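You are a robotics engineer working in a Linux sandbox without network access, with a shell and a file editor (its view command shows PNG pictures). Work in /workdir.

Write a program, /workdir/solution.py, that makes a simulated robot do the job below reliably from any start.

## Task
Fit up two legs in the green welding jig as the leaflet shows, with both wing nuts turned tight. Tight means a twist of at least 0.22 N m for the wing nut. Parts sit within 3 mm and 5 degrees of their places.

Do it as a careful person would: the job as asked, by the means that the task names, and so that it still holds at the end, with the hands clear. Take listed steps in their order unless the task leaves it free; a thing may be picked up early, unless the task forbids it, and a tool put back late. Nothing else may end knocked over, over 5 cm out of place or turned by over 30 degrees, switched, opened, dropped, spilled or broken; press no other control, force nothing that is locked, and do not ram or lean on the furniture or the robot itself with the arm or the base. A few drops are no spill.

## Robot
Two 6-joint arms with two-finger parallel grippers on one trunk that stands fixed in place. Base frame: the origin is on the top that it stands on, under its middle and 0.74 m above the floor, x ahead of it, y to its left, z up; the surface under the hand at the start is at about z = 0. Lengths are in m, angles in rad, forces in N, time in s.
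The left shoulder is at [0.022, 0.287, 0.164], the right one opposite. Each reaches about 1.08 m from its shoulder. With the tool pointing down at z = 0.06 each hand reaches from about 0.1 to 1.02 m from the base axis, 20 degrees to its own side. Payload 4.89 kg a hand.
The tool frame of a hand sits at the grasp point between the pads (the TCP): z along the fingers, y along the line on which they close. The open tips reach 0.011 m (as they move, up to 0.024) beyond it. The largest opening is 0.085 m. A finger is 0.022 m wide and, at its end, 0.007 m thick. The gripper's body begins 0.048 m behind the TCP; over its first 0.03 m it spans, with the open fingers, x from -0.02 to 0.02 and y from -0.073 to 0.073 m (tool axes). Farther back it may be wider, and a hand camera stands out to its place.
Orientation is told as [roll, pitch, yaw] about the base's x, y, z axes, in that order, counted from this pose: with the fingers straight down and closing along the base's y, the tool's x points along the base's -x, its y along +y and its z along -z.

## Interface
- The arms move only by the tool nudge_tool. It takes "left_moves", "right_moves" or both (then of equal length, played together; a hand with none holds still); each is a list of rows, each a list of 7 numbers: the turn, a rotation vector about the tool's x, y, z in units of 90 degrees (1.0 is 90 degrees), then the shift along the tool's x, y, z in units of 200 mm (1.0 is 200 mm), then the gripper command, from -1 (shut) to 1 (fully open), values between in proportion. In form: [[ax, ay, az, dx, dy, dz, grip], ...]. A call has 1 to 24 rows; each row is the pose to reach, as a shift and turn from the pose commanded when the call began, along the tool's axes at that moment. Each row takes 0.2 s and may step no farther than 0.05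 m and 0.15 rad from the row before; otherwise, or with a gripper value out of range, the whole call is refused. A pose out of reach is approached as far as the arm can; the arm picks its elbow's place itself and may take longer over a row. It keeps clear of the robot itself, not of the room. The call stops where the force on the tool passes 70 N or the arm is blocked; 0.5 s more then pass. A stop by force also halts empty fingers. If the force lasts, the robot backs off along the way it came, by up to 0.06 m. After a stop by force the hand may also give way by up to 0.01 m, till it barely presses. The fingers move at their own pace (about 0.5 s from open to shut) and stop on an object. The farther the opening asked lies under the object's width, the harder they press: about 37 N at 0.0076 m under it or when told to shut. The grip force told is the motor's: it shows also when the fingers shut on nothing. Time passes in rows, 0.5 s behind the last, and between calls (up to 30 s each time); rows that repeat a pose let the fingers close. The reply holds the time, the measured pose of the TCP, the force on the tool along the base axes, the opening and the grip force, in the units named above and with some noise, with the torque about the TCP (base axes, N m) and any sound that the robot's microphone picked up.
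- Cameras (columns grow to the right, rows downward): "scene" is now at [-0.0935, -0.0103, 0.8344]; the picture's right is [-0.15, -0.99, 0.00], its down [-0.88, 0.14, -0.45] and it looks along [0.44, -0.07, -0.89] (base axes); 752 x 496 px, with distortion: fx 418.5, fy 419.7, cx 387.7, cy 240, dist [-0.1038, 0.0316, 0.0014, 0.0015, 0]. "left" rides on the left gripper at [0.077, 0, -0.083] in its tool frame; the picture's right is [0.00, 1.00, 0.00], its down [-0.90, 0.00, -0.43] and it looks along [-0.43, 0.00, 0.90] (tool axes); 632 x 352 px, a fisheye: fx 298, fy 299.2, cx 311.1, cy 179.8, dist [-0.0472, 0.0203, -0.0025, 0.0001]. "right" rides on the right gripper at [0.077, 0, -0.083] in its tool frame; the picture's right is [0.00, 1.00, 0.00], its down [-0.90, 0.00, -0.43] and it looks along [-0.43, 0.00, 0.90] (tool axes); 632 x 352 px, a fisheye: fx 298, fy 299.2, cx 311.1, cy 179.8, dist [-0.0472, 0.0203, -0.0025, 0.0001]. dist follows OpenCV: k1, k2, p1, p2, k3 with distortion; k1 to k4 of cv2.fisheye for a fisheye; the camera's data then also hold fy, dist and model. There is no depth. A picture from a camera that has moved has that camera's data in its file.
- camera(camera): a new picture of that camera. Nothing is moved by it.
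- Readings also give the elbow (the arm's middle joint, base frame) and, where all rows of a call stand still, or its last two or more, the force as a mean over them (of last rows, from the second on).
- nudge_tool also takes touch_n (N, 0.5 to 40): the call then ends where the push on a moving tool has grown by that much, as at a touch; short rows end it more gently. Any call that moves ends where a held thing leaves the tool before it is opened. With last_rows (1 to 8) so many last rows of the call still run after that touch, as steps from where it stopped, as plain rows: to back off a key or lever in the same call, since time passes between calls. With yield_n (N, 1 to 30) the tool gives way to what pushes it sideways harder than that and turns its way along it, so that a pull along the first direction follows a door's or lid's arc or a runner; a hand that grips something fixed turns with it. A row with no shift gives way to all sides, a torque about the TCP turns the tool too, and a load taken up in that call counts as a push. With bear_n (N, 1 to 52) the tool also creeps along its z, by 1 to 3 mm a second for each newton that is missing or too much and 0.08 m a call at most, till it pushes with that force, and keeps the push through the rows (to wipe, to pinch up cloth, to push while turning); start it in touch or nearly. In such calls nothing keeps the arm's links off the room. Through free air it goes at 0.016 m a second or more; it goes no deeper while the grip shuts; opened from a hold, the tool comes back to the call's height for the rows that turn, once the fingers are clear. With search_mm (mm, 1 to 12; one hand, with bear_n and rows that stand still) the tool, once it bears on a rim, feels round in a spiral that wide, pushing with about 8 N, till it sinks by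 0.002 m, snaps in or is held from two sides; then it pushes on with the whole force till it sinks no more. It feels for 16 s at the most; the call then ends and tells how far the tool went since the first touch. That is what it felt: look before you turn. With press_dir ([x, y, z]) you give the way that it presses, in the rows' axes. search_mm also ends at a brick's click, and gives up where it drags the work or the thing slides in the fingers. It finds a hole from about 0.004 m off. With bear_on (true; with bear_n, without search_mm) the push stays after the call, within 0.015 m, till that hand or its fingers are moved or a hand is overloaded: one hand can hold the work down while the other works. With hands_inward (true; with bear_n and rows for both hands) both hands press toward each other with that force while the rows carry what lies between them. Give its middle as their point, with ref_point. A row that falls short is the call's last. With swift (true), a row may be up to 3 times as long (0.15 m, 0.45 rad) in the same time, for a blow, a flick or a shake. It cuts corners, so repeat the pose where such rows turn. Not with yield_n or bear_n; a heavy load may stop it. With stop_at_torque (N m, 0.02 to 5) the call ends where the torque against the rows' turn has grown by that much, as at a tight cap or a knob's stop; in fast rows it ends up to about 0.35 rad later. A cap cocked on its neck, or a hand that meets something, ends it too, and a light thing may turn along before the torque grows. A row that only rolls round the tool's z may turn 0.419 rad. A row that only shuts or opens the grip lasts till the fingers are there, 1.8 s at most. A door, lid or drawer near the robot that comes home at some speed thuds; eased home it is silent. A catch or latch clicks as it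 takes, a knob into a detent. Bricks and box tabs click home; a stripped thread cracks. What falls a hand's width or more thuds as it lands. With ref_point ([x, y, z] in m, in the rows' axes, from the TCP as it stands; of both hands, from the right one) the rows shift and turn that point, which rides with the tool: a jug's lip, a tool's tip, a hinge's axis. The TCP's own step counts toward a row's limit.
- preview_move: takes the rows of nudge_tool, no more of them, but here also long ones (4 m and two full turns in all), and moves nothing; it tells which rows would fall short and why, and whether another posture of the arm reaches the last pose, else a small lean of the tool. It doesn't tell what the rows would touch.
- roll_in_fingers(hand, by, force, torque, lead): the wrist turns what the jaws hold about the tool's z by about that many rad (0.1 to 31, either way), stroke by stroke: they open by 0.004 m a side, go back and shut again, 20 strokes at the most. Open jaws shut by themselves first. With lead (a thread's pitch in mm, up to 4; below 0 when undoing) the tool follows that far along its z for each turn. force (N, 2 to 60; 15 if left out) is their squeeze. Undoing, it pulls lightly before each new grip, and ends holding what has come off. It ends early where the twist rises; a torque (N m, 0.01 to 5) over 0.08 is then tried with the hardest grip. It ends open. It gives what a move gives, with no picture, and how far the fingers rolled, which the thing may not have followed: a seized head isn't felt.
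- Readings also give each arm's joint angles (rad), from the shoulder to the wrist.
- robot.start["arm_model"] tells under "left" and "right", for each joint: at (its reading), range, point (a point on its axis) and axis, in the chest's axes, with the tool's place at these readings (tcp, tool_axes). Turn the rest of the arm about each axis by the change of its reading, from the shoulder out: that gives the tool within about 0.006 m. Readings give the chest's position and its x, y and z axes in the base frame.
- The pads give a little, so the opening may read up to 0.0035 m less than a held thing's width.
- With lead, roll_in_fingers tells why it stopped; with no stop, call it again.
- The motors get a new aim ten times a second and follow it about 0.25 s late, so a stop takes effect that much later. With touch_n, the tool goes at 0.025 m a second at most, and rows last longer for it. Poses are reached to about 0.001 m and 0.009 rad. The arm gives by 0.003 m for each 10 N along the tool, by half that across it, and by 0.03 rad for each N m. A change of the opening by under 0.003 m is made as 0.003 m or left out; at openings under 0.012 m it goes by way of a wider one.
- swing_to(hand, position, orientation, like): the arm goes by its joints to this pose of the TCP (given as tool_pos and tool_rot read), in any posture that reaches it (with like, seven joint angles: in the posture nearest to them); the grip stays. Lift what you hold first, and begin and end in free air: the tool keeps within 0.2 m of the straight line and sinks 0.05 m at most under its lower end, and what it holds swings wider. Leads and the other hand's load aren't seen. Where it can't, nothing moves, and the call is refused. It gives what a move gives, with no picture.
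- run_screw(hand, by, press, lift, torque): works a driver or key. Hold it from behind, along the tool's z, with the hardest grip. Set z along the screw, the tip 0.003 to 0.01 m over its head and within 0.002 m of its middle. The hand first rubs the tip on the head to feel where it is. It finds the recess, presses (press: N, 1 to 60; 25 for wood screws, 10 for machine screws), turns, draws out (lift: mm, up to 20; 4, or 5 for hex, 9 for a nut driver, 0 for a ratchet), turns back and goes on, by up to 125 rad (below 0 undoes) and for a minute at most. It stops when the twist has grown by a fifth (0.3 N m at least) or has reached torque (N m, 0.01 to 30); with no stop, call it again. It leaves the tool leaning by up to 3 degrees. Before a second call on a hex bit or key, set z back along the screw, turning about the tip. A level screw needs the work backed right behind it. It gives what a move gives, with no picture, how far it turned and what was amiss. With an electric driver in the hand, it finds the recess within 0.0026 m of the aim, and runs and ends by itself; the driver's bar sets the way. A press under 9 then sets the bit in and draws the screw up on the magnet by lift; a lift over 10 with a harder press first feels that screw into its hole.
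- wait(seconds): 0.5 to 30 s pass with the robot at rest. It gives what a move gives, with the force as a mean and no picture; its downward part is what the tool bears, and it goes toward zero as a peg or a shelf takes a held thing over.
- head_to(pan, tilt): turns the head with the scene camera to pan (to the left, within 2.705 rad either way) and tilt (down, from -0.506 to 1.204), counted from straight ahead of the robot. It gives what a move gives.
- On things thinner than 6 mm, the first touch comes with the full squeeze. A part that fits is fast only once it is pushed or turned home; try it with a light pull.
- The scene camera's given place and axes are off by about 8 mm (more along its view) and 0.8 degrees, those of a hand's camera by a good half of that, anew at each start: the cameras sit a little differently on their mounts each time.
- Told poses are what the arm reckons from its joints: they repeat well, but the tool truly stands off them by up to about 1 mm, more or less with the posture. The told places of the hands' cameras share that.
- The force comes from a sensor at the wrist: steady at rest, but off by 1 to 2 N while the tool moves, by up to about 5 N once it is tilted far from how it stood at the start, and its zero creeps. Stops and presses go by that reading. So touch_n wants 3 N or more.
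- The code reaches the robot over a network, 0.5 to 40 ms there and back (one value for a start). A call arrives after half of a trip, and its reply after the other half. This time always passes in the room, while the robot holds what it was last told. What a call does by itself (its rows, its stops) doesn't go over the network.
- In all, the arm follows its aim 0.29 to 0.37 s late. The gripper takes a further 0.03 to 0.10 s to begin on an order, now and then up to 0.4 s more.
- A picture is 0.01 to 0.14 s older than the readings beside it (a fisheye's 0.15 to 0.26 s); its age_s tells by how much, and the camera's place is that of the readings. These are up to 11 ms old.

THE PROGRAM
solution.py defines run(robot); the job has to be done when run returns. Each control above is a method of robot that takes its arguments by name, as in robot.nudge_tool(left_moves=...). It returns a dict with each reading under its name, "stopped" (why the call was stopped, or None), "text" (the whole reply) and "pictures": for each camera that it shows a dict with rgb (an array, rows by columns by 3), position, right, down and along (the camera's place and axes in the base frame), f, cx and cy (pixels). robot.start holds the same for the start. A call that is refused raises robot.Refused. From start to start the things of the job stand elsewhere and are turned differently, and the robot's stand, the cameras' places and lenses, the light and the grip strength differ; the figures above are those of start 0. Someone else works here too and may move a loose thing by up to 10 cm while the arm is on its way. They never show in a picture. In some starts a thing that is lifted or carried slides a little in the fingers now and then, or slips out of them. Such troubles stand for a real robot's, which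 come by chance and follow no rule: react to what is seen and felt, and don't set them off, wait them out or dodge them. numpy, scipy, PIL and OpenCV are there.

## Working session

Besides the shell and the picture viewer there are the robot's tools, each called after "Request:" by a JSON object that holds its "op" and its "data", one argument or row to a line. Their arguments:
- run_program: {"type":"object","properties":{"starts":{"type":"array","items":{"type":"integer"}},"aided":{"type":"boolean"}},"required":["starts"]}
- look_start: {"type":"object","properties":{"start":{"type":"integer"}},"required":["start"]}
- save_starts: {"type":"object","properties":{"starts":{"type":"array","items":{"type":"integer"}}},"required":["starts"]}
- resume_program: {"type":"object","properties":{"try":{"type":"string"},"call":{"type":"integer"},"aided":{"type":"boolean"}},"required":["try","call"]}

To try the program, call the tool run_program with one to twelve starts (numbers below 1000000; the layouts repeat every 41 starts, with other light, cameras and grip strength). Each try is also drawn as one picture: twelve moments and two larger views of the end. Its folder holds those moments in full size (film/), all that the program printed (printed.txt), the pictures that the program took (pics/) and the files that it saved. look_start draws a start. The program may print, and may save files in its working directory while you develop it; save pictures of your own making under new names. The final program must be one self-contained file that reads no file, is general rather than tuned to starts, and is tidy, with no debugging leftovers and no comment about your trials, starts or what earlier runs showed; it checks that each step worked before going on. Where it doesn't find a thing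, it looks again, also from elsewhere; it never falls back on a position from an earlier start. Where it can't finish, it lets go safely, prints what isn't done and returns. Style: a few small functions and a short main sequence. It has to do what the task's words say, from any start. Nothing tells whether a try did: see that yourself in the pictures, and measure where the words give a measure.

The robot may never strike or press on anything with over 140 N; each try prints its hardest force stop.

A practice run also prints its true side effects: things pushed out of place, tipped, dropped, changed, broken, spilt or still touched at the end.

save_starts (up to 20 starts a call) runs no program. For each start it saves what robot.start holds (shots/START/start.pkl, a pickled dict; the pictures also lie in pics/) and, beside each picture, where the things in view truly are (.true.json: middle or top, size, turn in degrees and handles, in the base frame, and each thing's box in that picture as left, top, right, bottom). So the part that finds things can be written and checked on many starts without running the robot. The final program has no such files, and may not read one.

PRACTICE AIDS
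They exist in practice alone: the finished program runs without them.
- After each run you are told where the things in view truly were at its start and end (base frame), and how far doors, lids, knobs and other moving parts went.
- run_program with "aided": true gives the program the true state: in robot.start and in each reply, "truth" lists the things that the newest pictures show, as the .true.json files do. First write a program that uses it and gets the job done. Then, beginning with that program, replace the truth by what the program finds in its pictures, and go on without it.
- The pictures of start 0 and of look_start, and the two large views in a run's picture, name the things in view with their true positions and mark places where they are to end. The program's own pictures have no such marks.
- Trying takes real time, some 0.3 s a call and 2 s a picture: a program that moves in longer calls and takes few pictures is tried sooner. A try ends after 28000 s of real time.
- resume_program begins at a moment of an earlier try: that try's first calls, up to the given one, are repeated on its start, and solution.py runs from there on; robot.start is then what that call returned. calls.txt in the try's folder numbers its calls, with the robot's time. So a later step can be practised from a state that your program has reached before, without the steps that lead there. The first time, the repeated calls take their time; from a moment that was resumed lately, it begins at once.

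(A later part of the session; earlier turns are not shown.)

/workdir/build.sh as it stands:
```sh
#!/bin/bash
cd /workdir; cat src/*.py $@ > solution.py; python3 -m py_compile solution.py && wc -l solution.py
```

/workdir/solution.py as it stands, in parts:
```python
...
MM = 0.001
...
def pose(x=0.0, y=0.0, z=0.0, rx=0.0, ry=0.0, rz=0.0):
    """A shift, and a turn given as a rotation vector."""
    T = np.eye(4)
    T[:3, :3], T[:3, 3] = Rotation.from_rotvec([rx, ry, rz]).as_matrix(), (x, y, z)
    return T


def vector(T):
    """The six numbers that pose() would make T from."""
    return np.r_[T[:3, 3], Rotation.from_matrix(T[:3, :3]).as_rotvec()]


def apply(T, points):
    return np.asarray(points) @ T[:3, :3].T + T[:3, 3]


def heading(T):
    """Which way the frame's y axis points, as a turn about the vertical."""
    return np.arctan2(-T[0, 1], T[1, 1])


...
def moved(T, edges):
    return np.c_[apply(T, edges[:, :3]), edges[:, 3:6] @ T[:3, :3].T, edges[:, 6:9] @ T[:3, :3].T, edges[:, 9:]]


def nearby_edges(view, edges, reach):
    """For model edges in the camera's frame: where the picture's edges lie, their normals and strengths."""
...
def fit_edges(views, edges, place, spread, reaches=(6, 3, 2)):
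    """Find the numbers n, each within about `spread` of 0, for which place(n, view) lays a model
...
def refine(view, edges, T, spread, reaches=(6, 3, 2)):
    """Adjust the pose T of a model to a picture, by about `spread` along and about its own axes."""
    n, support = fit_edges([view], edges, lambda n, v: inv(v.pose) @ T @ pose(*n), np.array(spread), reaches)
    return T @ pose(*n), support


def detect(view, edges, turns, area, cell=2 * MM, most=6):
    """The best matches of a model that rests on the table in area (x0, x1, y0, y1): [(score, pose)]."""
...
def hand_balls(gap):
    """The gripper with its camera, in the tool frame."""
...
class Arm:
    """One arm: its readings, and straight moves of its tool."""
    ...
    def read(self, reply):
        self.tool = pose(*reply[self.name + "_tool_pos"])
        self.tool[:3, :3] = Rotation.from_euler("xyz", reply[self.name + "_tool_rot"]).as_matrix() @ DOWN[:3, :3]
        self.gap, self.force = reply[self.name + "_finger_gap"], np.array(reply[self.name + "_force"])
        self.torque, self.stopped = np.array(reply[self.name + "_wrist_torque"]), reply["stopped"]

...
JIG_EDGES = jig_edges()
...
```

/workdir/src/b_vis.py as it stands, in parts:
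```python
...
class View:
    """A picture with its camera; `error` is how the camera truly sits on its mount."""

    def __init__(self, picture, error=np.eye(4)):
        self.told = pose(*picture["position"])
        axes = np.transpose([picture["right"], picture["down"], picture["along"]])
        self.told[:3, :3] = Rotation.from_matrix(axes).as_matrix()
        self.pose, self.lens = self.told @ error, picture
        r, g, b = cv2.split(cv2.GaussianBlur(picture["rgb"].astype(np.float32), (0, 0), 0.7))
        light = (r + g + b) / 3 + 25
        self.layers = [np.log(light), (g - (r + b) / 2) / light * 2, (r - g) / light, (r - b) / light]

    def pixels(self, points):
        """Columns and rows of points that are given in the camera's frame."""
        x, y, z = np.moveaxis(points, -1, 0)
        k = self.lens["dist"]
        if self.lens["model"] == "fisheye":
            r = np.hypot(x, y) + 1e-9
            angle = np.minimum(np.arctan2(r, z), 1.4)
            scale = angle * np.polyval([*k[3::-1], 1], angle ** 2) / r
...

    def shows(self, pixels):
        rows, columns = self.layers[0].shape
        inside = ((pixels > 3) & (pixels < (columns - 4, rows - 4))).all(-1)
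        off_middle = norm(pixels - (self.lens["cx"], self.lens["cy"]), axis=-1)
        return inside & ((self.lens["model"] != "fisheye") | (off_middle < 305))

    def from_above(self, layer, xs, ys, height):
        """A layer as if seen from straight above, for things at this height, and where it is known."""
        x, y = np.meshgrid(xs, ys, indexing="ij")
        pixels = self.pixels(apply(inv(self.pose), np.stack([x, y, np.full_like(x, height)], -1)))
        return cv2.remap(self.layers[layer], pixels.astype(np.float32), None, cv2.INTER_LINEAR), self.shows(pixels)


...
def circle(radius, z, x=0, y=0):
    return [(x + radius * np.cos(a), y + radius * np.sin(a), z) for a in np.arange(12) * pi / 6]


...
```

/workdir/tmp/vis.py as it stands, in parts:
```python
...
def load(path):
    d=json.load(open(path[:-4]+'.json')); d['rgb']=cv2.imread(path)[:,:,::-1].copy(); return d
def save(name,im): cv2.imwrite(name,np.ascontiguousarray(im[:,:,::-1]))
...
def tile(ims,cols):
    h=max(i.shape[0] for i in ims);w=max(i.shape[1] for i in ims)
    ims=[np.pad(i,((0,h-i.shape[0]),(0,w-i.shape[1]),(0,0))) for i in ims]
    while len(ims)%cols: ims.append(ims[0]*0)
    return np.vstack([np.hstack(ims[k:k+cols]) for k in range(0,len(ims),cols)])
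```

View /workdir/start0/pics/000_scene.png

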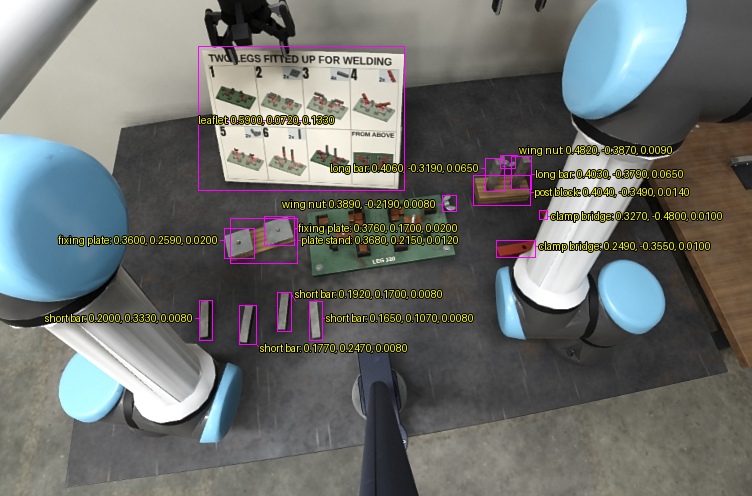

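```bash
cd /workdir && ls shots/0 shots/0/pics; cat shots/0/pics/000_scene.true.json | head -c 3500; echo; cat tmp/lay.py; cat tmp/survey.py
```

```text
shots/0:
pics
start.pkl

shots/0/pics:
000_left.json
000_left.png
000_left.true.json
000_right.json
000_right.png
000_right.true.json
000_scene.json
000_scene.png
000_scene.true.json
{"time_s": 0.0, "things": [{"name": "fixing plate", "centre": [0.36, 0.259, 0.02], "size": [0.056, 0.056, 0.003], "yaw": -79.0, "tilt": 0, "foot_top_z": [0.018, 0.021], "box": [224, 228, 254, 258]}, {"name": "short bar", "centre": [0.2, 0.333, 0.008], "size": [0.016, 0.016, 0.077], "yaw": -90.0, "tilt": 90, "foot_top_z": [0.0, 0.016], "box": [199, 300, 212, 340]}, {"name": "short bar", "centre": [0.177, 0.247, 0.008], "size": [0.016, 0.016, 0.077], "yaw": -101.0, "tilt": 90, "foot_top_z": [0.0, 0.016], "box": [239, 305, 256, 344]}, {"name": "long bar", "centre": [0.406, -0.319, 0.065], "size": [0.016, 0.016, 0.12], "yaw": -93.0, "tilt": 0, "foot_top_z": [0.005, 0.125], "box": [485, 158, 504, 191]}, {"name": "clamp bridge", "centre": [0.327, -0.48, 0.01], "size": [0.12, 0.022, 0.02], "yaw": -82.0, "tilt": 0, "foot_top_z": [0.0, 0.02], "box": [539, 210, 547, 219]}, {"name": "fixing plate", "centre": [0.376, 0.17, 0.02], "size": [0.056, 0.056, 0.003], "yaw": -79.0, "tilt": 0, "foot_top_z": [0.018, 0.021], "box": [264, 216, 294, 245]}, {"name": "short bar", "centre": [0.165, 0.107, 0.008], "size": [0.016, 0.016, 0.077], "yaw": -90.0, "tilt": 90, "foot_top_z": [0.0, 0.016], "box": [309, 301, 322, 340]}, {"name": "short bar", "centre": [0.192, 0.17, 0.008], "size": [0.016, 0.016, 0.077], "yaw": -99.0, "tilt": 90, "foot_top_z": [0.0, 0.016], "box": [277, 292, 291, 331]}, {"name": "long bar", "centre": [0.403, -0.379, 0.065], "size": [0.016, 0.016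, 0.12], "yaw": -93.0, "tilt": 0, "foot_top_z": [0.005, 0.125], "box": [511, 156, 531, 189]}, {"name": "clamp bridge", "centre": [0.249, -0.355, 0.01], "size": [0.12, 0.022, 0.02], "yaw": -88.0, "tilt": 0, "foot_top_z": [0.0, 0.02], "box": [496, 240, 535, 257]}, {"name": "wing nut", "centre": [0.389, -0.219, 0.008], "size": [0.04, 0.017, 0.024], "yaw": 11.0, "tilt": 90, "foot_top_z": [-0.004, 0.021], "box": [442, 195, 456, 211]}, {"name": "wing nut", "centre": [0.482, -0.387, 0.009], "size": [0.04, 0.017, 0.024], "yaw": 44.0, "tilt": 90, "foot_top_z": [0.0, 0.017], "box": [500, 155, 515, 168]}, {"name": "leaflet", "centre": [0.59, 0.072, 0.133], "size": [0.42, 0.193, 0.265], "yaw": -103.0, "tilt": 0, "foot_top_z": [0.0, 0.265], "box": [198, 46, 404, 190]}, {"name": "plate stand", "centre": [0.368, 0.215, 0.012], "size": [0.15, 0.06, 0.023], "yaw": -79.0, "tilt": 0, "foot_top_z": [0.0, 0.023], "box": [230, 218, 297, 263]}, {"name": "post block", "centre": [0.404, -0.349, 0.014], "size": [0.12, 0.056, 0.028], "yaw": -93.0, "tilt": 0, "foot_top_z": [0.0, 0.028], "box": [473, 175, 530, 205]}]}
import json,cv2,numpy as np
col={'fixing plate':(200,200,200),'short bar':(255,200,100),'long bar':(255,255,255),'clamp bridge':(0,0,255),'wing nut':(0,255,255),'leaflet':(120,120,120),'plate stand':(50,120,200),'post block':(50,120,200)}
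ims=[]
for s in range(41):
    im=np.zeros((210,300,3),np.uint8)
    def px(x,y): return (int(150-y*240),int(185-x*240))
    seen={}
    for c in ['scene','left','right']:
        for t in json.load(open(f'shots/{s}/pics/000_{c}.true.json'))['things']: seen[(t['name'],tuple(t['centre']))]=t
    for t in seen.values():
        a=np.radians(t['yaw']); u=np.array([np.cos(a),np.sin(a)]); v=np.array([-u[1],u[0]]); sz=t['size']
        l,w=(sz[0],sz[1]) if t['name']!='short bar' else (sz[1],sz[2])
        c=np.array(t['centre'][:2])
        cv2.polylines(im,[np.array([px(*(c+i*l/2*u+j*w/2*v)) for i,j in((1,1),(1,-1),(-1,-1),(-1,1))])],True,col[t['name']],1)
    for y in(.42,-.42): cv2.circle(im,px(.06,y),18,(255,150,0),1)
    cv2.circle(im,px(0,0),10,(255,150,0),1)
    cv2.putText(im,str(s),(3,15),0,0.5,(0,255,0),1); cv2.rectangle(im,(0,0),(299,209),(60,60,60))
    ims.append(im)
ims.append(ims[0]*0)
cv2.imwrite('tmp/a.png',np.vstack([np.hstack(ims[k:k+6]) for k in range(0,42,6)]))
import json,pickle,cv2,numpy as np
from collections import defaultdict
ims=[]
allp=defaultdict(list)
for s in range(41):
    seen={}
    for c in ['scene','left','right']:
        for t in json.load(open(f'shots/{s}/pics/000_{c}.true.json'))['things']:
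            seen[(t['name'],tuple(t['centre']))]=t
    cnt=defaultdict(int)
    for t in seen.values():
        cnt[t['name']]+=1; allp[t['name']].append(t['centre']+t['size']+[t['yaw'],t['tilt']]+t['foot_top_z'])
    d=pickle.load(open(f'shots/{s}/start.pkl','rb'))
    print(s,dict(cnt),d['left_tool_pos'],d['right_tool_pos'],d['pictures']['scene']['position'],d['chest position'],d['pictures']['scene']['rgb'].shape,d['pictures']['left']['rgb'].shape,d['pictures']['left']['f'],d['pictures']['scene']['f'])
    ims.append(d['pictures']['scene']['rgb'][:,:,::-1])
np.set_printoptions(precision=3,suppress=True,linewidth=200)
for k,v in allp.items():
    v=np.array(v);print(k,len(v));print(v.min(0));print(v.max(0))
for k in range(0,41,6):
    g=ims[k:k+6]
    while len(g)<6:g.append(g[0]*0)
    cv2.imwrite(f'tmp/sc{k//6}.png',np.vstack([np.hstack(g[0:2]),np.hstack(g[2:4]),np.hstack(g[4:6])]))
```

```bash
cd /workdir && python3 tmp/lay.py && cp tmp/a.png tmp/lay.png && cd tmp && cat > sv.py <<'E'
import sys,pickle,numpy as np,cv2
from vis import *
log,jig,truth=pickle.load(open(f'../runs/009_start{sys.argv[1]}/log.pkl','rb'))
side=sys.argv[2]
ims=[l[4]['rgb'] for l in log if l[1]==side][:9]
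save('a.png',tile(ims,3))
E
python3 sv.py 9 right
```

```text
(no output)
```

View /workdir/tmp/lay.png

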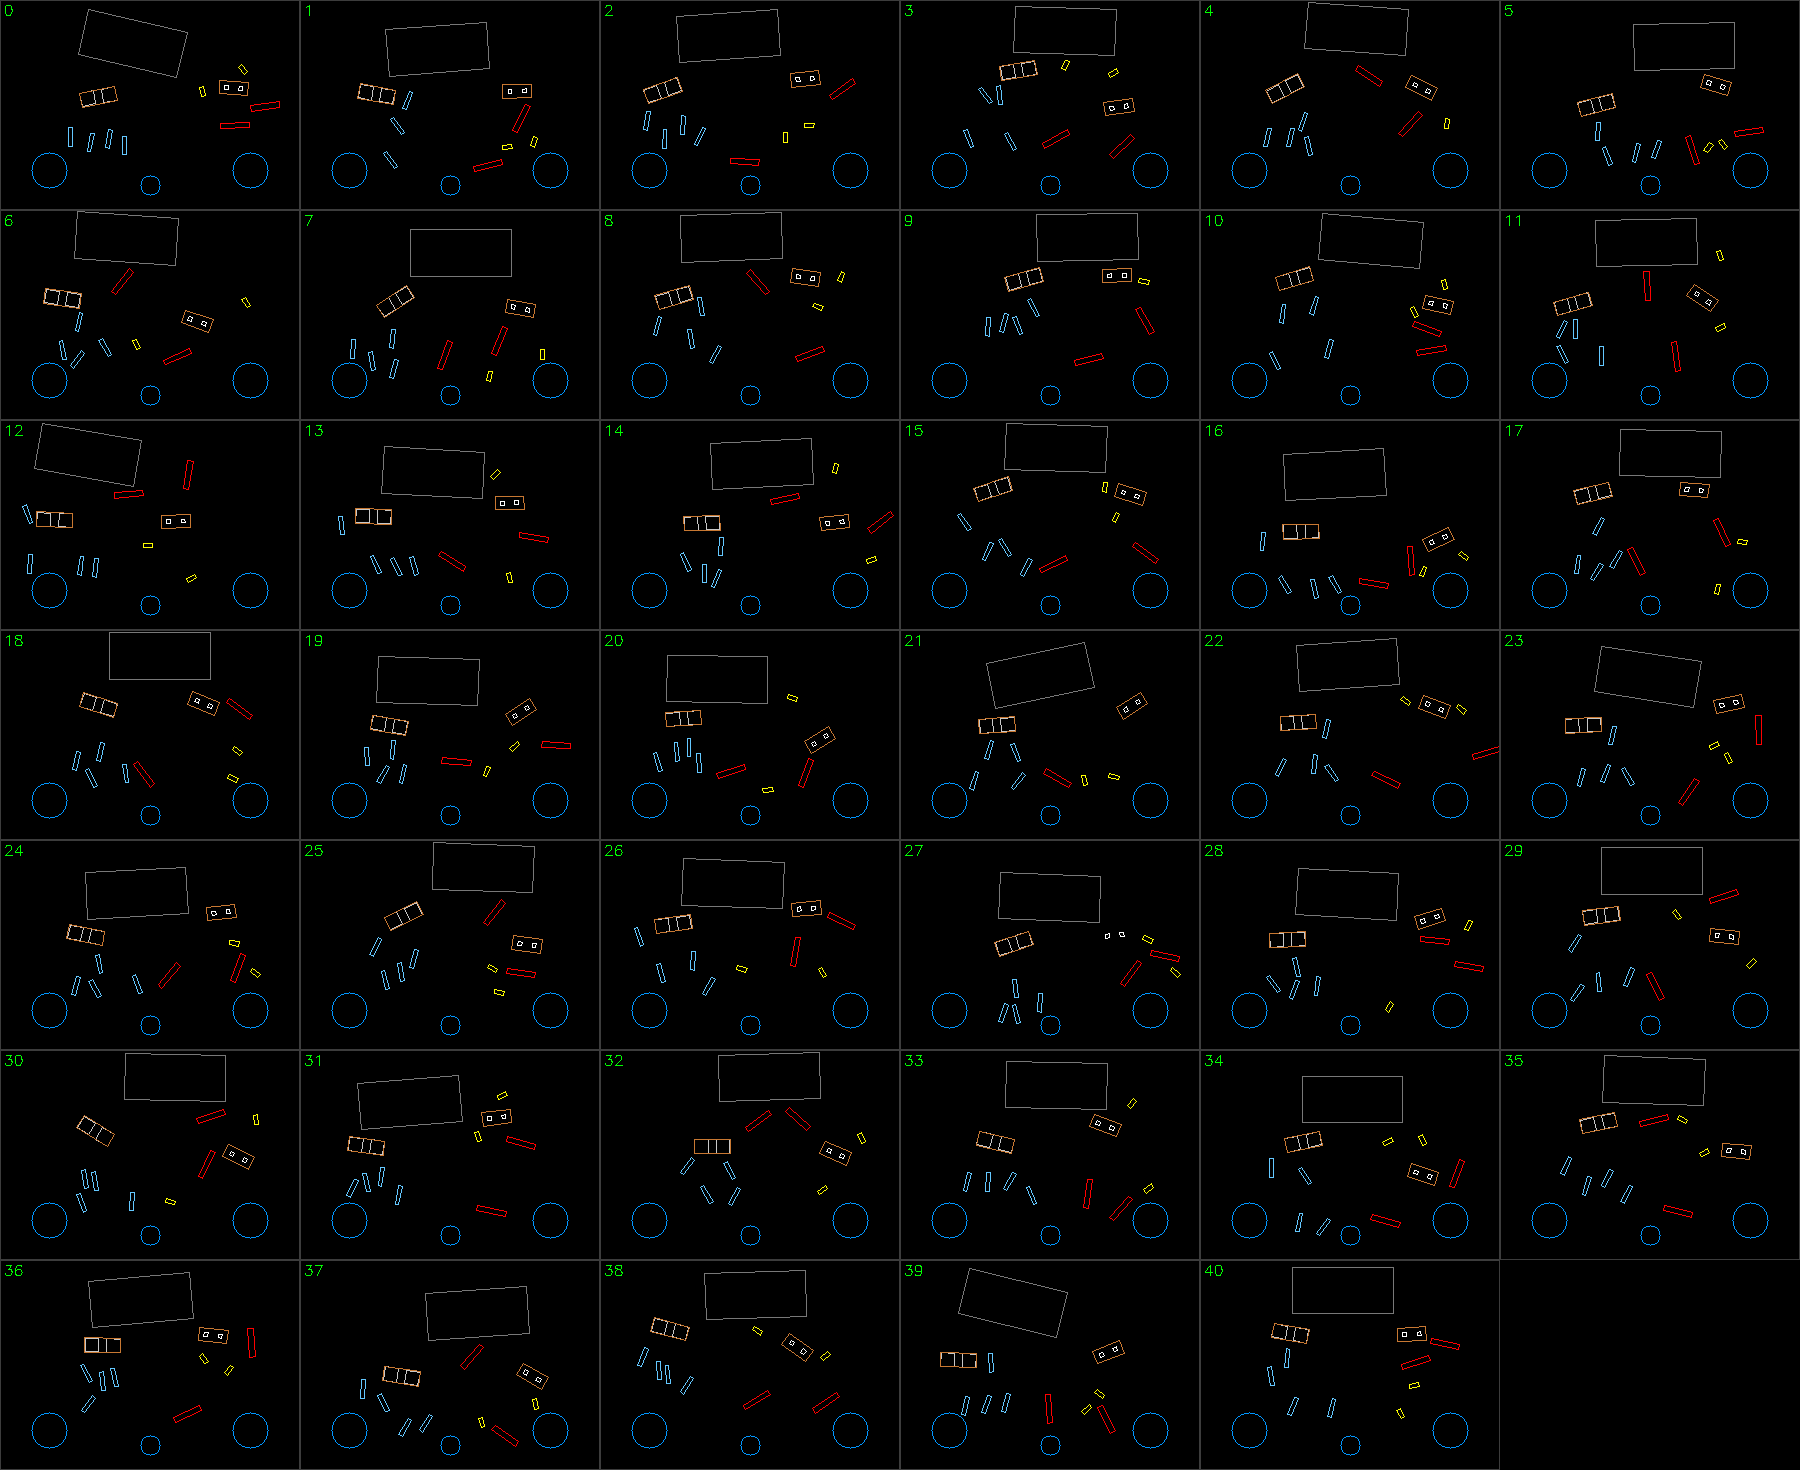

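View /workdir/tmp/a.png

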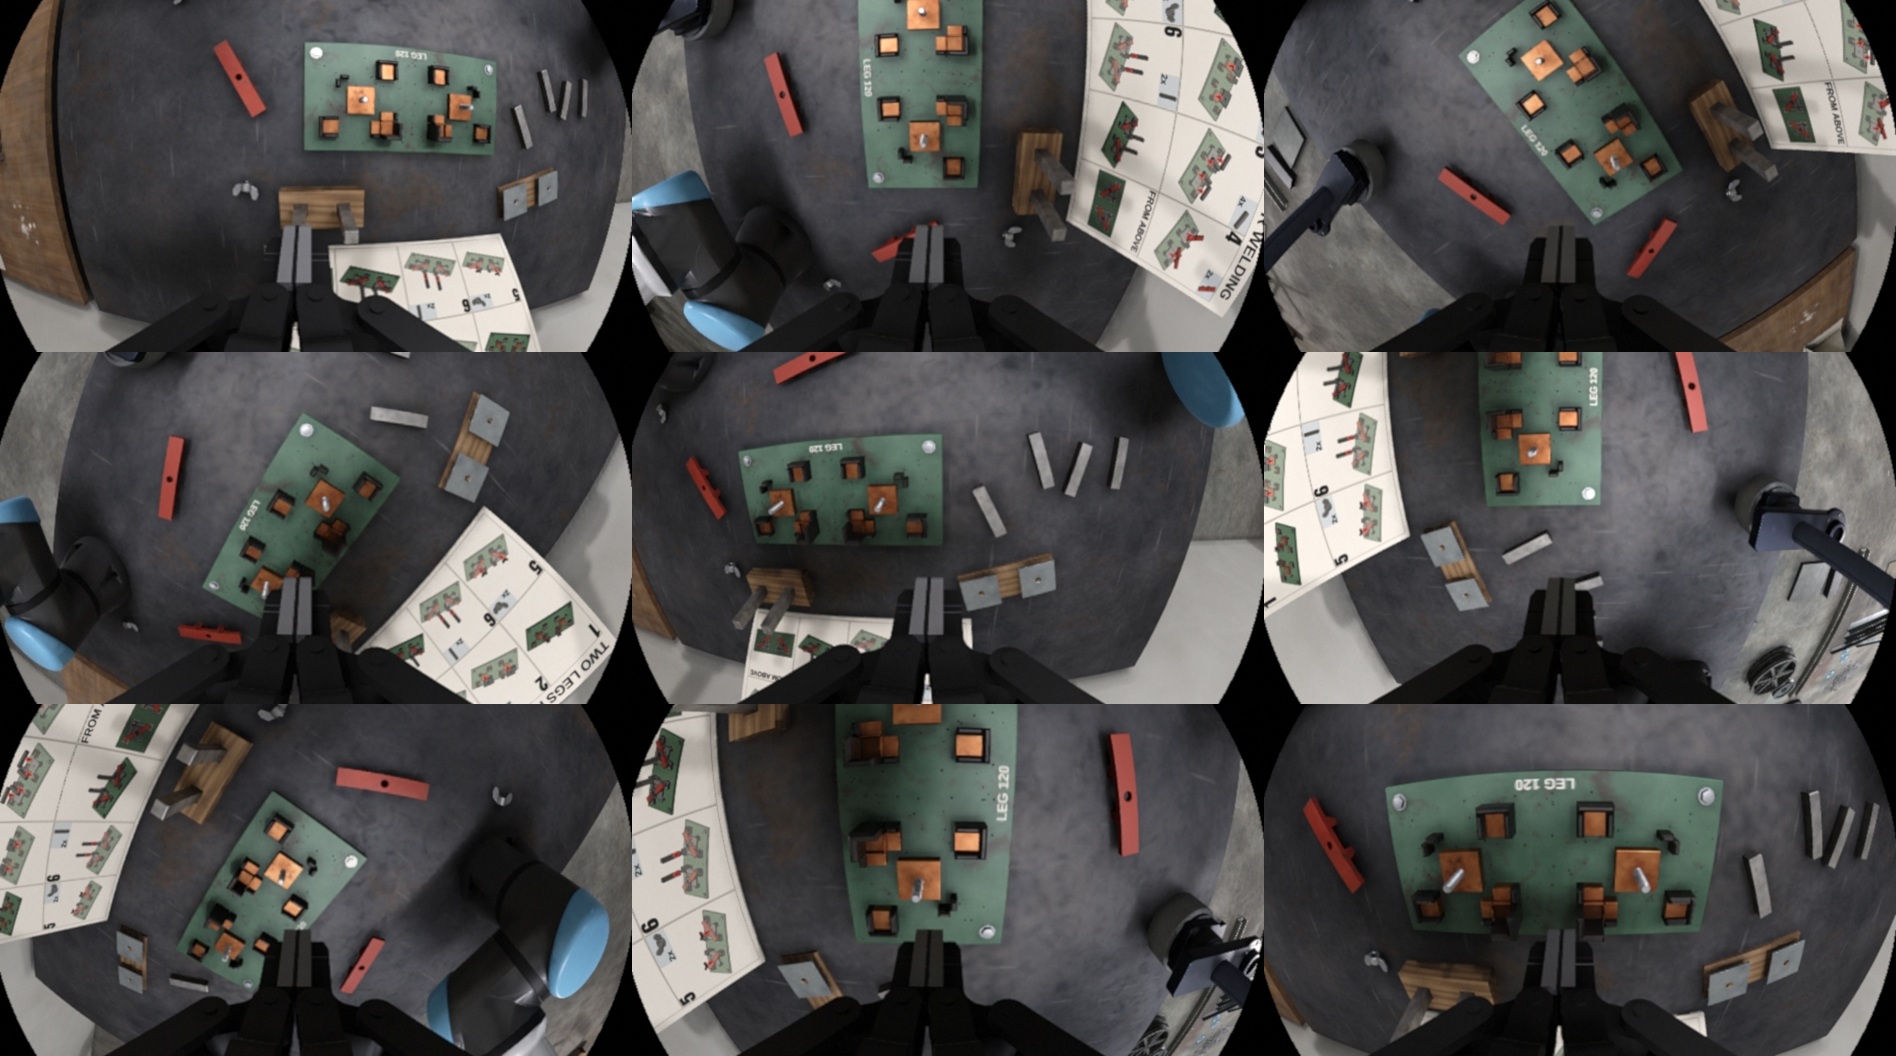

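```bash
cd /workdir && cat dev/e1.py; ls runs/008_start0 runs/008_start0/pics runs/005_start0/pics| head -80
```

```text
def run(robot):
    robot=Spy(robot)
    L,R=Arm(robot,'left'),Arm(robot,'right')
    def shot(a,what='wing nut'):
        robot.camera(camera=a.name); dbg('   truth',[(t['centre'],t['yaw'],t['tilt'],t['foot_top_z']) for t in robot.things(what)])
    dbg(posture(1,L.tool)[0],posture(-1,R.tool)[0])
    L.move(pose(.45,.45,.33)@DOWN)
    # nut frame: z along the axis toward the wings, y along the span
    a=np.radians(44+90+180)
    nut=pose(.482,-.387,.0085,rz=a)@pose(ry=pi/2)@pose(z=-.012)
    dbg(nut)
    reach=finger_reach(.04)
    G=pose(z=.015)@pose(ry=-pi/4)@pose(rz=pi)@DOWN@pose(z=.006-reach+.0)
    G=pose(z=.015)@pose(ry=-pi/4)@DOWN@pose(z=-(reach-.0035))@pose(x=0.0)
    T=nut@G; dbg(T,posture(-1,T)[0])
    low=apply(T,[[.011,0,reach],[-.011,0,reach]]); dbg(low)
    k=np.argmin(low[:,2]); T=pose(*(apply(nut,[0,0,.015])-low[k])*[1,1,0])@T; T=raised(T,0.0015-low[k,2]); G=inv(nut)@T
    dbg(T,apply(inv(T),apply(nut,[0,0,.015])),posture(-1,T)[0])
    if abs(posture(-1,T)[0][5])>2.9: T=T@pose(rz=pi); G=inv(nut)@T
    R.opening=.058
    R.move(pose(.55,-.48,.25)@DOWN); R.move(raised(T,.15)); R.move(raised(T,.04))
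    R.move(T,step=.005,touch_n=5)
    R.grip(0)
    R.move(raised(T,.15))
    up=pose(.6,-.56,0,rz=a)
    T2=up@G; dbg(T2,posture(-1,T2)[0])
    R.move(raised(T2,.15)); R.move(raised(T2,.012))
    R.move(raised(T2,-.003),step=.002,touch_n=3)
    R.grip(.056); R.move(raised(T2,.05))
    T3=up@pose(z=.008)@DOWN@pose(z=-reach)
    R.move(raised(T3,.07)); R.move(raised(T3,.035))
    shot(R)
    R.move(T3,step=.005,touch_n=5); R.grip(0); shot(R)
    R.move(raised(T3,.2))
    stud=pose(.3379+.0055,-.05-.077,.057,rz=-.5)
    T4=stud@inv(up)@T3
    R.move(raised(T4,.15)); R.move(raised(T4,.012)); R.rest(); shot(R)
    R.move(raised(T4,-.004),step=.002,touch_n=3); R.rest(); shot(R)
    R.follow([R.aim]*3,bear_n=8,search_mm=3); shot(R)
    R.move(R.aim@pose(rz=-2.0),spin=.3,bear_n=6); shot(R)
    for k in range(2):
        R.move(R.aim@pose(rz=pi/2),spin=.3,bear_n=6)
    shot(R)
    for k in range(4):
        R.grip(.052); R.follow([R.aim@pose(rz=-pi*k/8) for k in range(1,9)]); shot(R); R.grip(0)
        R.follow([R.aim@pose(rz=pi*k/8,z=.000625*k/8) for k in range(1,9)]); R.rest()
    shot(R)
runs/005_start0/pics:
000_left.json
000_left.png
000_right.json
000_right.png
000_scene.json
000_scene.png
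006_left.json
006_left.png
009_left.json
009_left.png
014_left.json
014_left.png
017_left.json
017_left.png
022_left.json
022_left.png
025_left.json
025_left.png
030_left.json
030_left.png
033_left.json
033_left.png
038_left.json
038_left.png
041_left.json
041_left.png
045_left.json
045_left.png
048_left.json
048_left.png
051_left.json
051_left.png
055_left.json
055_left.png
058_left.json
058_left.png
062_left.json
062_left.png
065_left.json
065_left.png
069_left.json
069_left.png
073_left.json
073_left.png
076_left.json
076_left.png
081_left.json
081_left.png
087_right.json
087_right.png
091_right.json
091_right.png
096_right.json
096_right.png

runs/008_start0:
calls.txt
dev.txt
film
film.png
pics
printed.txt
solution.py

runs/008_start0/pics:
000_left.json
000_left.png
000_right.json
000_right.png
000_scene.json
000_scene.png
020_right.json
020_right.png
023_right.json
023_right.png
030_right.json
030_right.png
033_right.json
033_right.png
```

```bash
cd /workdir && python3 - <<'E'
import re
s=open('src/b_vis.py').read()
s=s.replace('''    """A picture with its camera; `error` is how the camera truly sits on its mount."""

    def __init__(self, picture, error=np.eye(4)):
''','''    """A picture with its camera. `error` is how the camera truly sits on its mount; `balls` hide what is behind."""

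    def __init__(self, picture, error=np.eye(4), balls=np.zeros((0, 4))):
''')
s=s.replace('''(r - g) / light, (r - b) / light]
''','''(r - g) / light, (r - b) / light]
        self.clear = np.ones(r.shape, np.uint8)
        if picture["model"] == "fisheye":
            self.clear = cv2.circle(self.clear * 0, (round(picture["cx"]), round(picture["cy"])), 305, 1, -1)
        centres = apply(inv(self.pose), balls[:, :3])
        for spot, size in zip(self.pixels(centres), picture["f"] * balls[:, 3] / norm(centres, axis=1)):
            cv2.circle(self.clear, (round(spot[0]), round(spot[1])), round(size) + 3, 0, -1)
        self.clear[:3] = self.clear[-3:] = self.clear[:, :3] = self.clear[:, -3:] = 0
''')
a=s.index('    def shows'); b=s.index('    def from_above')
s=s[:a]+'''    def shows(self, pixels):
        column, row = np.moveaxis(np.clip(pixels, 0, np.array(self.clear.shape[::-1]) - 1).astype(int), -1, 0)
        return self.clear[row, column] > 0

'''+s[b:]
open('src/b_vis.py','w').write(s)
E
./build.sh dev/base.py; cd tmp; cat > m.py <<'E'
import sys; sys.path.insert(0,'/workdir')
from solution import *
from vis import tile,save,load
log,jig,truth=pickle.load(open('../runs/009_start9/log.pkl','rb'))
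cal=pickle.load(open('calib.pkl','rb'))
ims=[]
def show(pic,tool,gap,E):
    b=hand_balls(gap); b=b[b[:,2]>-0.075]; b=np.c_[apply(tool,b[:,:3]),b[:,3]]
    v=View(pic,E,b); im=(255*(pic['rgb']/255)**.5).astype(np.uint8); im[cv2.morphologyEx(v.clear,cv2.MORPH_GRADIENT,np.ones((2,2)))>0]=(0,255,0); ims.append(im)
l=log[5]; show(l[4],l[2],l[3],cal['../runs/009_start9/log.pkl',l[1]][0])
d=pickle.load(open('../shots/9/start.pkl','rb'))
class R: start=d
for n in('left','right'):
    a=Arm(R,n); show(d['pictures'][n],a.tool,a.gap,cal['../runs/009_start9/log.pkl',n][0])
for f,g in(('020',.056),('023',.017),('030',.017)):
    p=load(f'../runs/008_start0/pics/{f}_right.png'); v=View(p)
    M=np.eye(4); M[:3,:3]=np.array([[0,1,0],[-.9023,0,-.431],[-.431,0,.9023]]).T; M[:3,3]=(.077,0,-.083)
    show(p,v.told@inv(M),g,np.eye(4))
save('a.png',tile(ims,3))
E
python3 m.py
```

```text
343 solution.py
```

View /workdir/tmp/a.png

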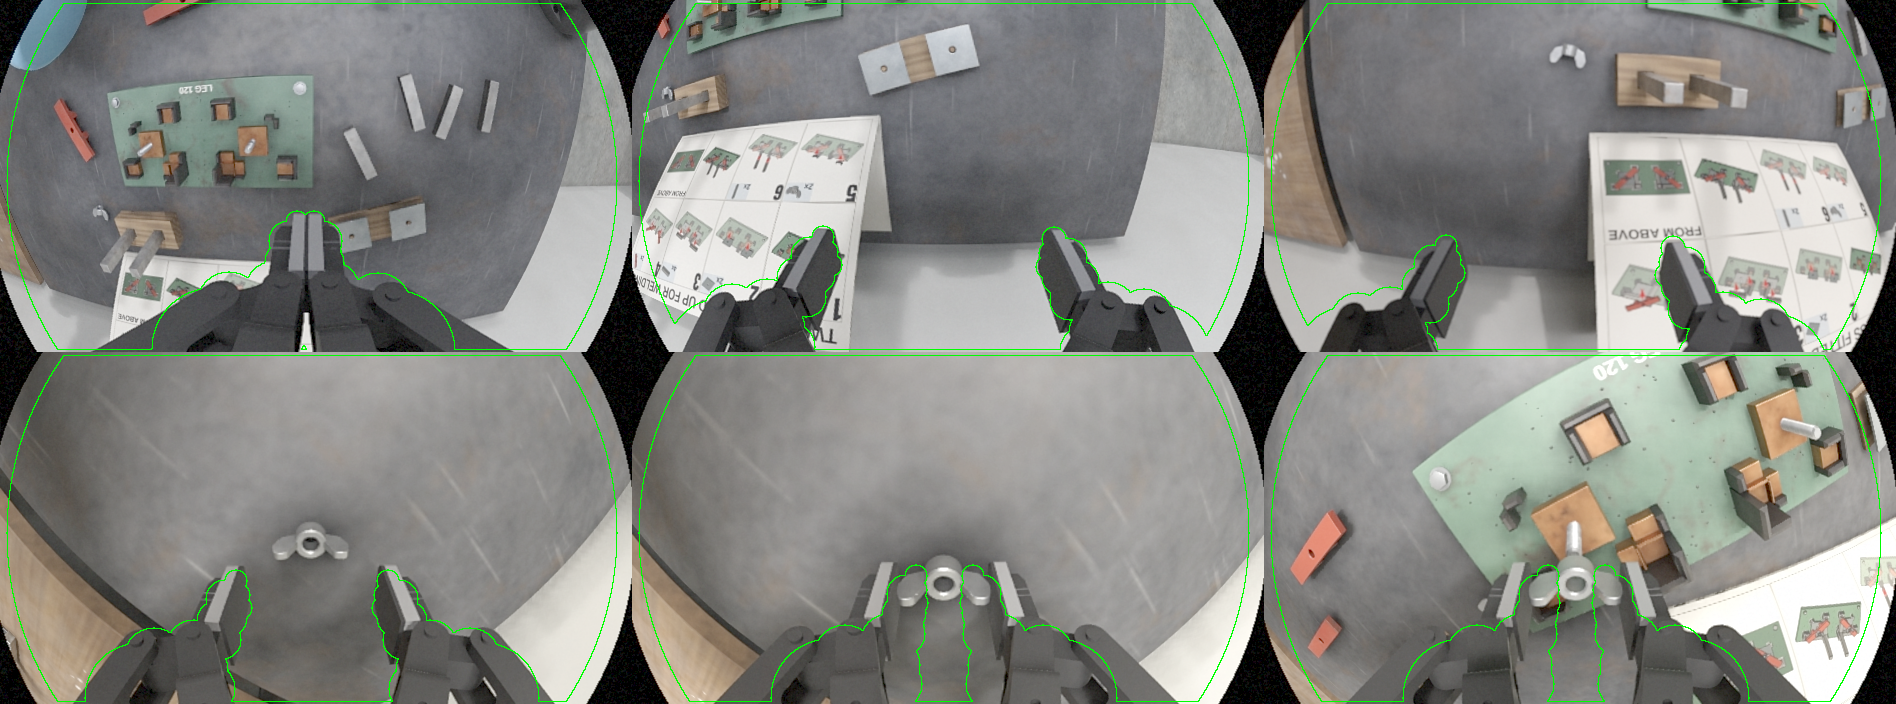

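```bash
cd /workdir/tmp; cat > calib.py <<'E'
import sys,time,os,glob; sys.path.insert(0,'/workdir'); os.chdir('/workdir/tmp')
from solution import *
def mask(tool,gap):
    b=hand_balls(gap); b=b[b[:,2]>-0.075]; return np.c_[apply(tool,b[:,:3]),b[:,3]]
out={}; res=[]
for f in sorted(glob.glob('../runs/009_start*/log.pkl')):
    log,jig,truth=pickle.load(open(f,'rb'))
    for side in('left','right'):
        t=time.time()
        L=[l for l in log if l[1]==side]
        allv=[View(l[4],np.eye(4),mask(l[2],l[3])) for l in L]; views=allv[7:]
        v=views[1]; m=detect(v,JIG_EDGES[::2],heading(jig)+np.radians(np.arange(-4,5,1)),(jig[0,3]-.03,jig[0,3]+.03,jig[1,3]-.03,jig[1,3]+.03),1*MM)
        J=m[0][1]
        place=lambda n,v: inv(v.told@pose(*n[:6]))@J@pose(n[6],n[7],rz=n[8])
        sp=np.array([.006]*3+[.015]*3+[.01,.01,.03])
        n4,sup=fit_edges(views,JIG_EDGES,place,sp,(12,6,3,2))
        n,sup=fit_edges(allv,JIG_EDGES,place,sp,(12,6,3,2))
        Jf=J@pose(n[6],n[7],rz=n[8]); E=pose(*n[:6])
        cv=[View(l[4],E,mask(l[2],l[3])) for l in L]
        per=[vector(inv(Jf)@refine(v,JIG_EDGES,Jf,[.002]*3+[1e-4,1e-4,.01],(3,2))[0])[:3]*1000 for v in cv[7:]]
        print(f[8:19],side,(n[:6]*1000).round(1),(vector(Jf)[[0,1,5]]*1000).round(1),round(sup,2),np.abs(per).max(0).round(2),((n4-n)*1000).round(1),round(time.time()-t,1))
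        out[f,side]=(E,Jf)
        for v in cv:
            e=moved(inv(v.pose)@Jf,JIG_EDGES); c,at,o,w=nearby_edges(v,e,3)
            p=v.pixels(e[:,:3]); sc=((v.pixels(e[:,:3]+e[:,6:9]*.001)-p)*o).sum(1)
            r=((at-p)*o).sum(1)/sc; r[w<.5]=np.nan; res.append(r)
res=np.array(res)
key=np.c_[JIG_EDGES[:,6:8].round(),(JIG_EDGES[:,:2]*JIG_EDGES[:,6:8]).sum(1).round(4)*1000,JIG_EDGES[:,2]*1000,np.sign(JIG_EDGES[:,1])*(JIG_EDGES[:,2]>.02)]
for k in np.unique(key,axis=0):
    r=res[:,(key==k).all(1)]; print(k,np.nanmedian(r).round(2),np.nanstd(r).round(2),np.isfinite(r).mean().round(2))
pickle.dump(out,open('calib.pkl','wb'))
E
python3 calib.py
```

```text
009_start1/ left [ 0.3  3.7 -0.3  4.3 -3.3 -2.9] [286.8   0.7   0.5] 0.73 [0.91 1.06 1.37] [ 2.3  0.4 -0.8  1.5 -8.3  1.3  0.  -0.7 -1.6] 1.9
009_start1/ right [ 5.5  7.1  2.4  5.7 -6.   0.4] [285.8   0.2  -4.4] 0.75 [0.87 1.07 0.95] [ 0.5  0.  -0.6 -0.5 -1.5 -0.5  0.2  0.2  2.2] 1.6
009_start12 left [0.8 4.  0.2 0.3 4.2 1.8] [337.9 148.8   2.6] 0.72 [0.06 0.49 1.25] [ 0.3 -0.1 -0.5 -1.1  0.  -4.6  0.   0.2  4.5] 1.1
009_start12 right [ 0.4  0.4 -9.7 -0.5 15.8 -2.6] [336.9 148.4   2.8] 0.76 [0.3  0.43 0.68] [-0.1  0.9 -0.1  3.3 -0.2  1.2  0.   0.2 -1.8] 1.5
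009_start16 left [-1.2  4.7  7.9  6.6  8.  -1.9] [238.5 -50.   -0.1] 0.7 [0.08 0.88 1.01] [ 1.6 -0.3 -0.  -1.1 -3.2 -6.4 -0.1 -0.5  7.1] 2.6
009_start16 right [-0.3  2.7  5.1  4.1 -2.2 -0.3] [238.8 -49.9  -4.2] 0.74 [0.13 0.73 0.96] [  0.2  -0.3  -0.2  -1.2   3.  -11.3   0.   -0.4  12. ] 2.0
009_start27 left [-2.9  1.3  1.   2.9  2.3 -9.7] [237.8 -99.8  -0.7] 0.79 [0.16 1.03 0.75] [-0.   0.  -0.2 -0.5 -2.5 10.1  0.1 -0.2 -9.4] 1.0
009_start27 right [0.6 3.8 7.1 0.8 2.4 6.9] [238.5 -99.5  -4.6] 0.75 [0.17 0.75 0.93] [ -0.1  -0.6  -0.2  -3.    3.8 -10.1   0.1  -0.7  10.8] 1.8
009_start5/ left [-0.3  1.4 -0.6 -5.   7.3  2.2] [287.  -99.4  -0.7] 0.8 [0.76 0.71 1.41] [ 0.8 -0.1 -0.5 -1.1 -0.6 -7.1  0.1 -0.3  7.8] 1.4
009_start5/ right [ 1.6 -2.3 -2.   0.1  2.9 -2.4] [ 287.  -101.3   -2.4] 0.75 [1.12 0.73 1.48] [ 0.6  0.2 -0.9  0.1 -1.3 -3.4  0.2  0.1  5.1] 1.2
009_start6/ left [-0.5  1.8 -3.8 -0.1  3.9  8.9] [337.9  49.2  -0.7] 0.79 [0.38 1.05 1.05] [ 0.3 -0.9 -0.5 -3.7 -2.   2.6 -0.  -0.1 -2.6] 1.2
009_start6/ right [-2.2  3.3 -4.9 -7.2  8.3 -1.7] [337.4  47.    3.2] 0.72 [0.39 0.69 1.06] [ 0.2 -0.6 -0.7 -2.6 -2.   3.7  0.1  0.  -3.5] 1.8
009_start7/ left [ 3.2 -0.7  0.7  1.5  3.2  6.3] [286.5   0.4   0.2] 0.77 [0.36 0.43 0.83] [ 0.9 -0.  -0.2 -0.4 -4.   0.4 -0.  -0.2 -0.9] 2.7
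009_start7/ right [ 3.1 -1.   0.3  1.3 -2.3 -2.4] [287.3   0.   -2.7] 0.76 [0.62 0.41 1.2 ] [ 0.5 -0.  -0.6 -1.2 -2.4  2.5  0.1  0.1 -1.2] 2.0
009_start9/ left [ 1.7  0.9  0.6 -1.   0.7 -4.5] [ 336.6 -149.6   -1. ] 0.82 [0.39 0.48 0.86] [ 0.5  0.5  0.1  1.8 -2.3  0.9  0.  -0.2 -1.9] 1.1
009_start9/ right [ 5.5 -2.6  0.2 11.3  4.3 -3.3] [ 337.8 -148.7    3. ] 0.75 [0.6  1.03 1.01] [ 1.3 -0.1 -0.6 -0.7 -6.9  5.3 -0.1 -0.5 -5.9] 1.2
[ -1.    0.  -34.4  24.   -1. ] 1.0 1.63 0.66
[ -1.    0.  -34.4  24.    1. ] 1.02 1.6 0.73
[-1.   0.  13.5 24.  -1. ] 0.39 0.62 0.39
[-1.   0.  13.5 24.   1. ] 0.61 0.58 0.44
[-1.  0. 45. 24. -1.] 2.41 0.97 0.74
[-1.  0. 45. 24.  1.] 2.46 1.0 0.73
[-1.   0.  77.3 12.   0. ] 0.31 0.58 0.57
[   0.    -1.  -107.6   24.     1. ] 1.79 2.14 0.74
[  0.  -1. -58.  24.   1.] 0.31 0.93 0.24
[  0.   -1.  -31.8  24.    1. ] 1.57 0.98 0.78
[-0.  -1.  48.3 24.  -1. ] 1.31 0.79 0.77
[-0. -1. 96. 24. -1.] -0.35 0.95 0.44
[ -0.  -1. 127.  24.  -1.] 2.24 0.9 0.67
[  0.   -1.  154.8  12.   -0. ] 0.0 0.78 0.51
[  -0.     1.  -107.6   24.    -1. ] 2.27 2.37 0.65
[ -0.   1. -58.  24.  -1.] 0.66 0.67 0.14
[ -0.    1.  -31.8  24.   -1. ] 1.01 1.42 0.76
[ 0.   1.  48.3 24.   1. ] 1.62 1.18 0.78
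[ 0.  1. 96. 24.  1.] 0.0 0.9 0.54
[  0.   1. 127.  24.   1.] 2.88 1.23 0.72
[  0.    1.  154.8  12.    0. ] 0.0 0.77 0.52
[  1.    0.  -25.5  24.   -1. ] 1.18 1.05 0.8
[  1.    0.  -25.5  24.    1. ] 1.22 1.02 0.82
[ 1.   0.  24.5 24.  -1. ] 0.24 0.45 0.53
[ 1.   0.  24.5 24.   1. ] 0.24 0.5 0.58
[ 1.   0.  50.7 24.  -1. ] 1.35 0.61 0.7
[ 1.   0.  50.7 24.   1. ] 1.4 0.6 0.74
[ 1.   0.  77.3 12.   0. ] 0.33 0.69 0.61
```

```bash
cd /workdir && python3 - <<'E'
s=open('src/b_vis.py').read()
s=s.replace('''        light = (r + g + b) / 3 + 25
        self.layers = [np.log(light), (g - (r + b) / 2) / light * 2, (r - g) / light, (r - b) / light]
''','''        light = cv2.GaussianBlur((r + g + b) / 3, (0, 0), 20) + 20
        self.layers = [layer / light for layer in ((r + g + b) / 3, 2 * g - r - b, r - g, r - b)]
''')
open('src/b_vis.py','w').write(s)
E
./build.sh dev/base.py; cd tmp; python3 calib.py
```

```text
343 solution.py
009_start1/ left [ 0.9  2.9 -2.5  0.2 -5.9 -1.1] [286.7   0.3  -1.3] 0.93 [0.22 0.05 0.29] [ 0.3  0.3 -0.   0.9 -0.8 -1.6  0.1  0.   1.5] 1.5
009_start1/ right [ 4.9  6.3  0.3  1.7 -3.  -1.4] [285.9   0.7  -2.1] 0.91 [0.36 0.17 0.38] [-0.1  0.5 -0.1  1.6 -0.6  3.2  0.  -0.2 -3.2] 1.8
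009_start12 left [ 0.6  3.8 -1.8 -1.6  3.9  5.1] [337.6 149.1  -0.9] 0.91 [0.15 0.27 0.27] [-0.2 -0.3 -0.2 -1.4  1.3 -2.4  0.   0.2  2.5] 1.3
009_start12 right [  0.5   0.3 -11.3  -1.   15.2  -0.8] [336.7 148.8   0.6] 0.89 [0.15 0.13 0.18] [-0.   0.5  0.   1.8 -0.2  1.8  0.   0.1 -1.7] 1.2
009_start16 left [-0.3  3.9  6.1  2.9  4.9 -0.2] [238.3 -50.2  -0.8] 0.91 [0.12 0.17 0.41] [-0.  -0.5 -0.  -1.9  0.7 -2.9 -0.1 -0.   3. ] 1.2
009_start16 right [-0.1  2.1  2.9  0.9 -1.2 -3.5] [238.6 -50.   -0.6] 0.92 [0.09 0.19 0.19] [-0.  -0.   0.1 -0.1 -0.4  0.4 -0.  -0.2 -0.5] 1.7
009_start27 left [-2.3  0.7 -0.8 -0.6  0.3 -8.4] [237.7 -99.8  -1.3] 0.93 [0.01 0.07 0.21] [-0.1 -0.1 -0.  -0.6  0.4  0.3  0.   0.  -0.2] 1.2
009_start27 right [ 0.8  3.3  5.1 -2.   3.1  3. ] [238.4 -99.8  -0.9] 0.94 [0.21 0.44 0.16] [-0.2 -0.2 -0.  -1.1 -0.3  3.   0.  -0.1 -2.8] 1.0
009_start5/ left [ 0.   0.7 -2.9 -8.6  6.5  2. ] [286.9 -99.6  -0.3] 0.93 [0.06 0.12 0.3 ] [ 0.1  0.2 -0.   0.6 -0.6  0.1  0.   0.  -0.2] 1.0
009_start5/ right [ 1.4 -3.1 -4.4 -3.3  4.1 -3.9] [ 287.  -101.    -0.4] 0.95 [0.31 0.27 0.27] [ 0.4  0.6 -0.1  2.3 -1.5  1.4  0.1  0.1 -1.5] 1.3
009_start6/ left [-0.5  1.7 -5.4 -1.2  3.2 10.1] [337.7  49.3  -1.9] 0.94 [0.12 0.26 0.35] [ 0.4 -0.1 -0.1 -0.4 -2.6  4.9  0.  -0.2 -5.8] 1.9
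009_start6/ right [-2.1  3.4 -6.4 -7.7  7.2  0.4] [337.3  47.4   0.1] 0.91 [0.14 0.18 0.36] [-0.5 -0.1 -0.2 -0.3  0.8  3.3 -0.1 -0.1 -2.6] 2.9
009_start7/ left [ 3.3 -1.1 -0.8 -0.9  2.3  8.5] [286.3   0.6  -1.4] 0.92 [0.14 0.04 0.3 ] [ 0.1 -0.  -0.  -0.2 -0.5 -0.3  0.1  0.  -0.3] 1.4
009_start7/ right [ 2.6 -1.4 -1.7 -1.1 -0.5 -2.9] [287.3   0.6  -1.7] 0.91 [0.16 0.07 0.38] [-0.   0.1 -0.   0.3 -0.1  1.2  0.1  0.  -1. ] 1.2
009_start9/ left [ 1.6  1.2 -0.5 -0.7  1.6 -5.5] [ 336.6 -149.4    0.1] 0.92 [0.08 0.14 0.33] [-0.   0.1  0.1  0.5 -0.   0.1  0.  -0.1 -0.5] 3.7
009_start9/ right [ 5.4 -3.3 -1.5  8.3  3.4 -0.5] [ 337.6 -148.7   -0.1] 0.93 [0.22 0.39 0.56] [ 0.7  0.8 -0.1  2.7 -3.4  2.4  0.1 -0.3 -3.5] 1.5
[ -1.    0.  -34.4  24.   -1. ] -0.31 1.24 0.66
[ -1.    0.  -34.4  24.    1. ] -0.31 1.2 0.73
[-1.   0.  13.5 24.  -1. ] 0.0 0.29 0.39
[-1.   0.  13.5 24.   1. ] 0.0 0.32 0.44
[-1.  0. 45. 24. -1.] 1.0 0.82 0.77
[-1.  0. 45. 24.  1.] 1.11 0.69 0.8
[-1.   0.  77.3 12.   0. ] 0.0 0.33 0.57
[   0.    -1.  -107.6   24.     1. ] 0.0 0.71 0.75
[  0.  -1. -58.  24.   1.] 0.0 0.49 0.24
[  0.   -1.  -31.8  24.    1. ] 0.21 0.92 0.81
[-0.  -1.  48.3 24.  -1. ] 0.21 0.7 0.77
[-0. -1. 96. 24. -1.] 0.0 0.48 0.45
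[ -0.  -1. 127.  24.  -1.] 1.35 0.82 0.68
[  0.   -1.  154.8  12.   -0. ] 0.0 0.58 0.51
[  -0.     1.  -107.6   24.    -1. ] 0.0 1.62 0.7
[ -0.   1. -58.  24.  -1.] 0.0 0.5 0.15
[ -0.    1.  -31.8  24.   -1. ] -0.32 1.11 0.79
[ 0.   1.  48.3 24.   1. ] 0.3 0.96 0.8
[ 0.  1. 96. 24.  1.] 0.0 0.57 0.55
[  0.   1. 127.  24.   1.] 1.48 1.11 0.73
[  0.    1.  154.8  12.    0. ] 0.0 0.39 0.52
[  1.    0.  -25.5  24.   -1. ] 0.31 0.46 0.78
[  1.    0.  -25.5  24.    1. ] 0.33 0.43 0.82
[ 1.   0.  24.5 24.  -1. ] 0.0 0.24 0.53
[ 1.   0.  24.5 24.   1. ] 0.0 0.26 0.59
[ 1.   0.  50.7 24.  -1. ] 0.5 0.37 0.7
[ 1.   0.  50.7 24.   1. ] 0.49 0.52 0.75
[ 1.   0.  77.3 12.   0. ] 0.0 0.39 0.62
```

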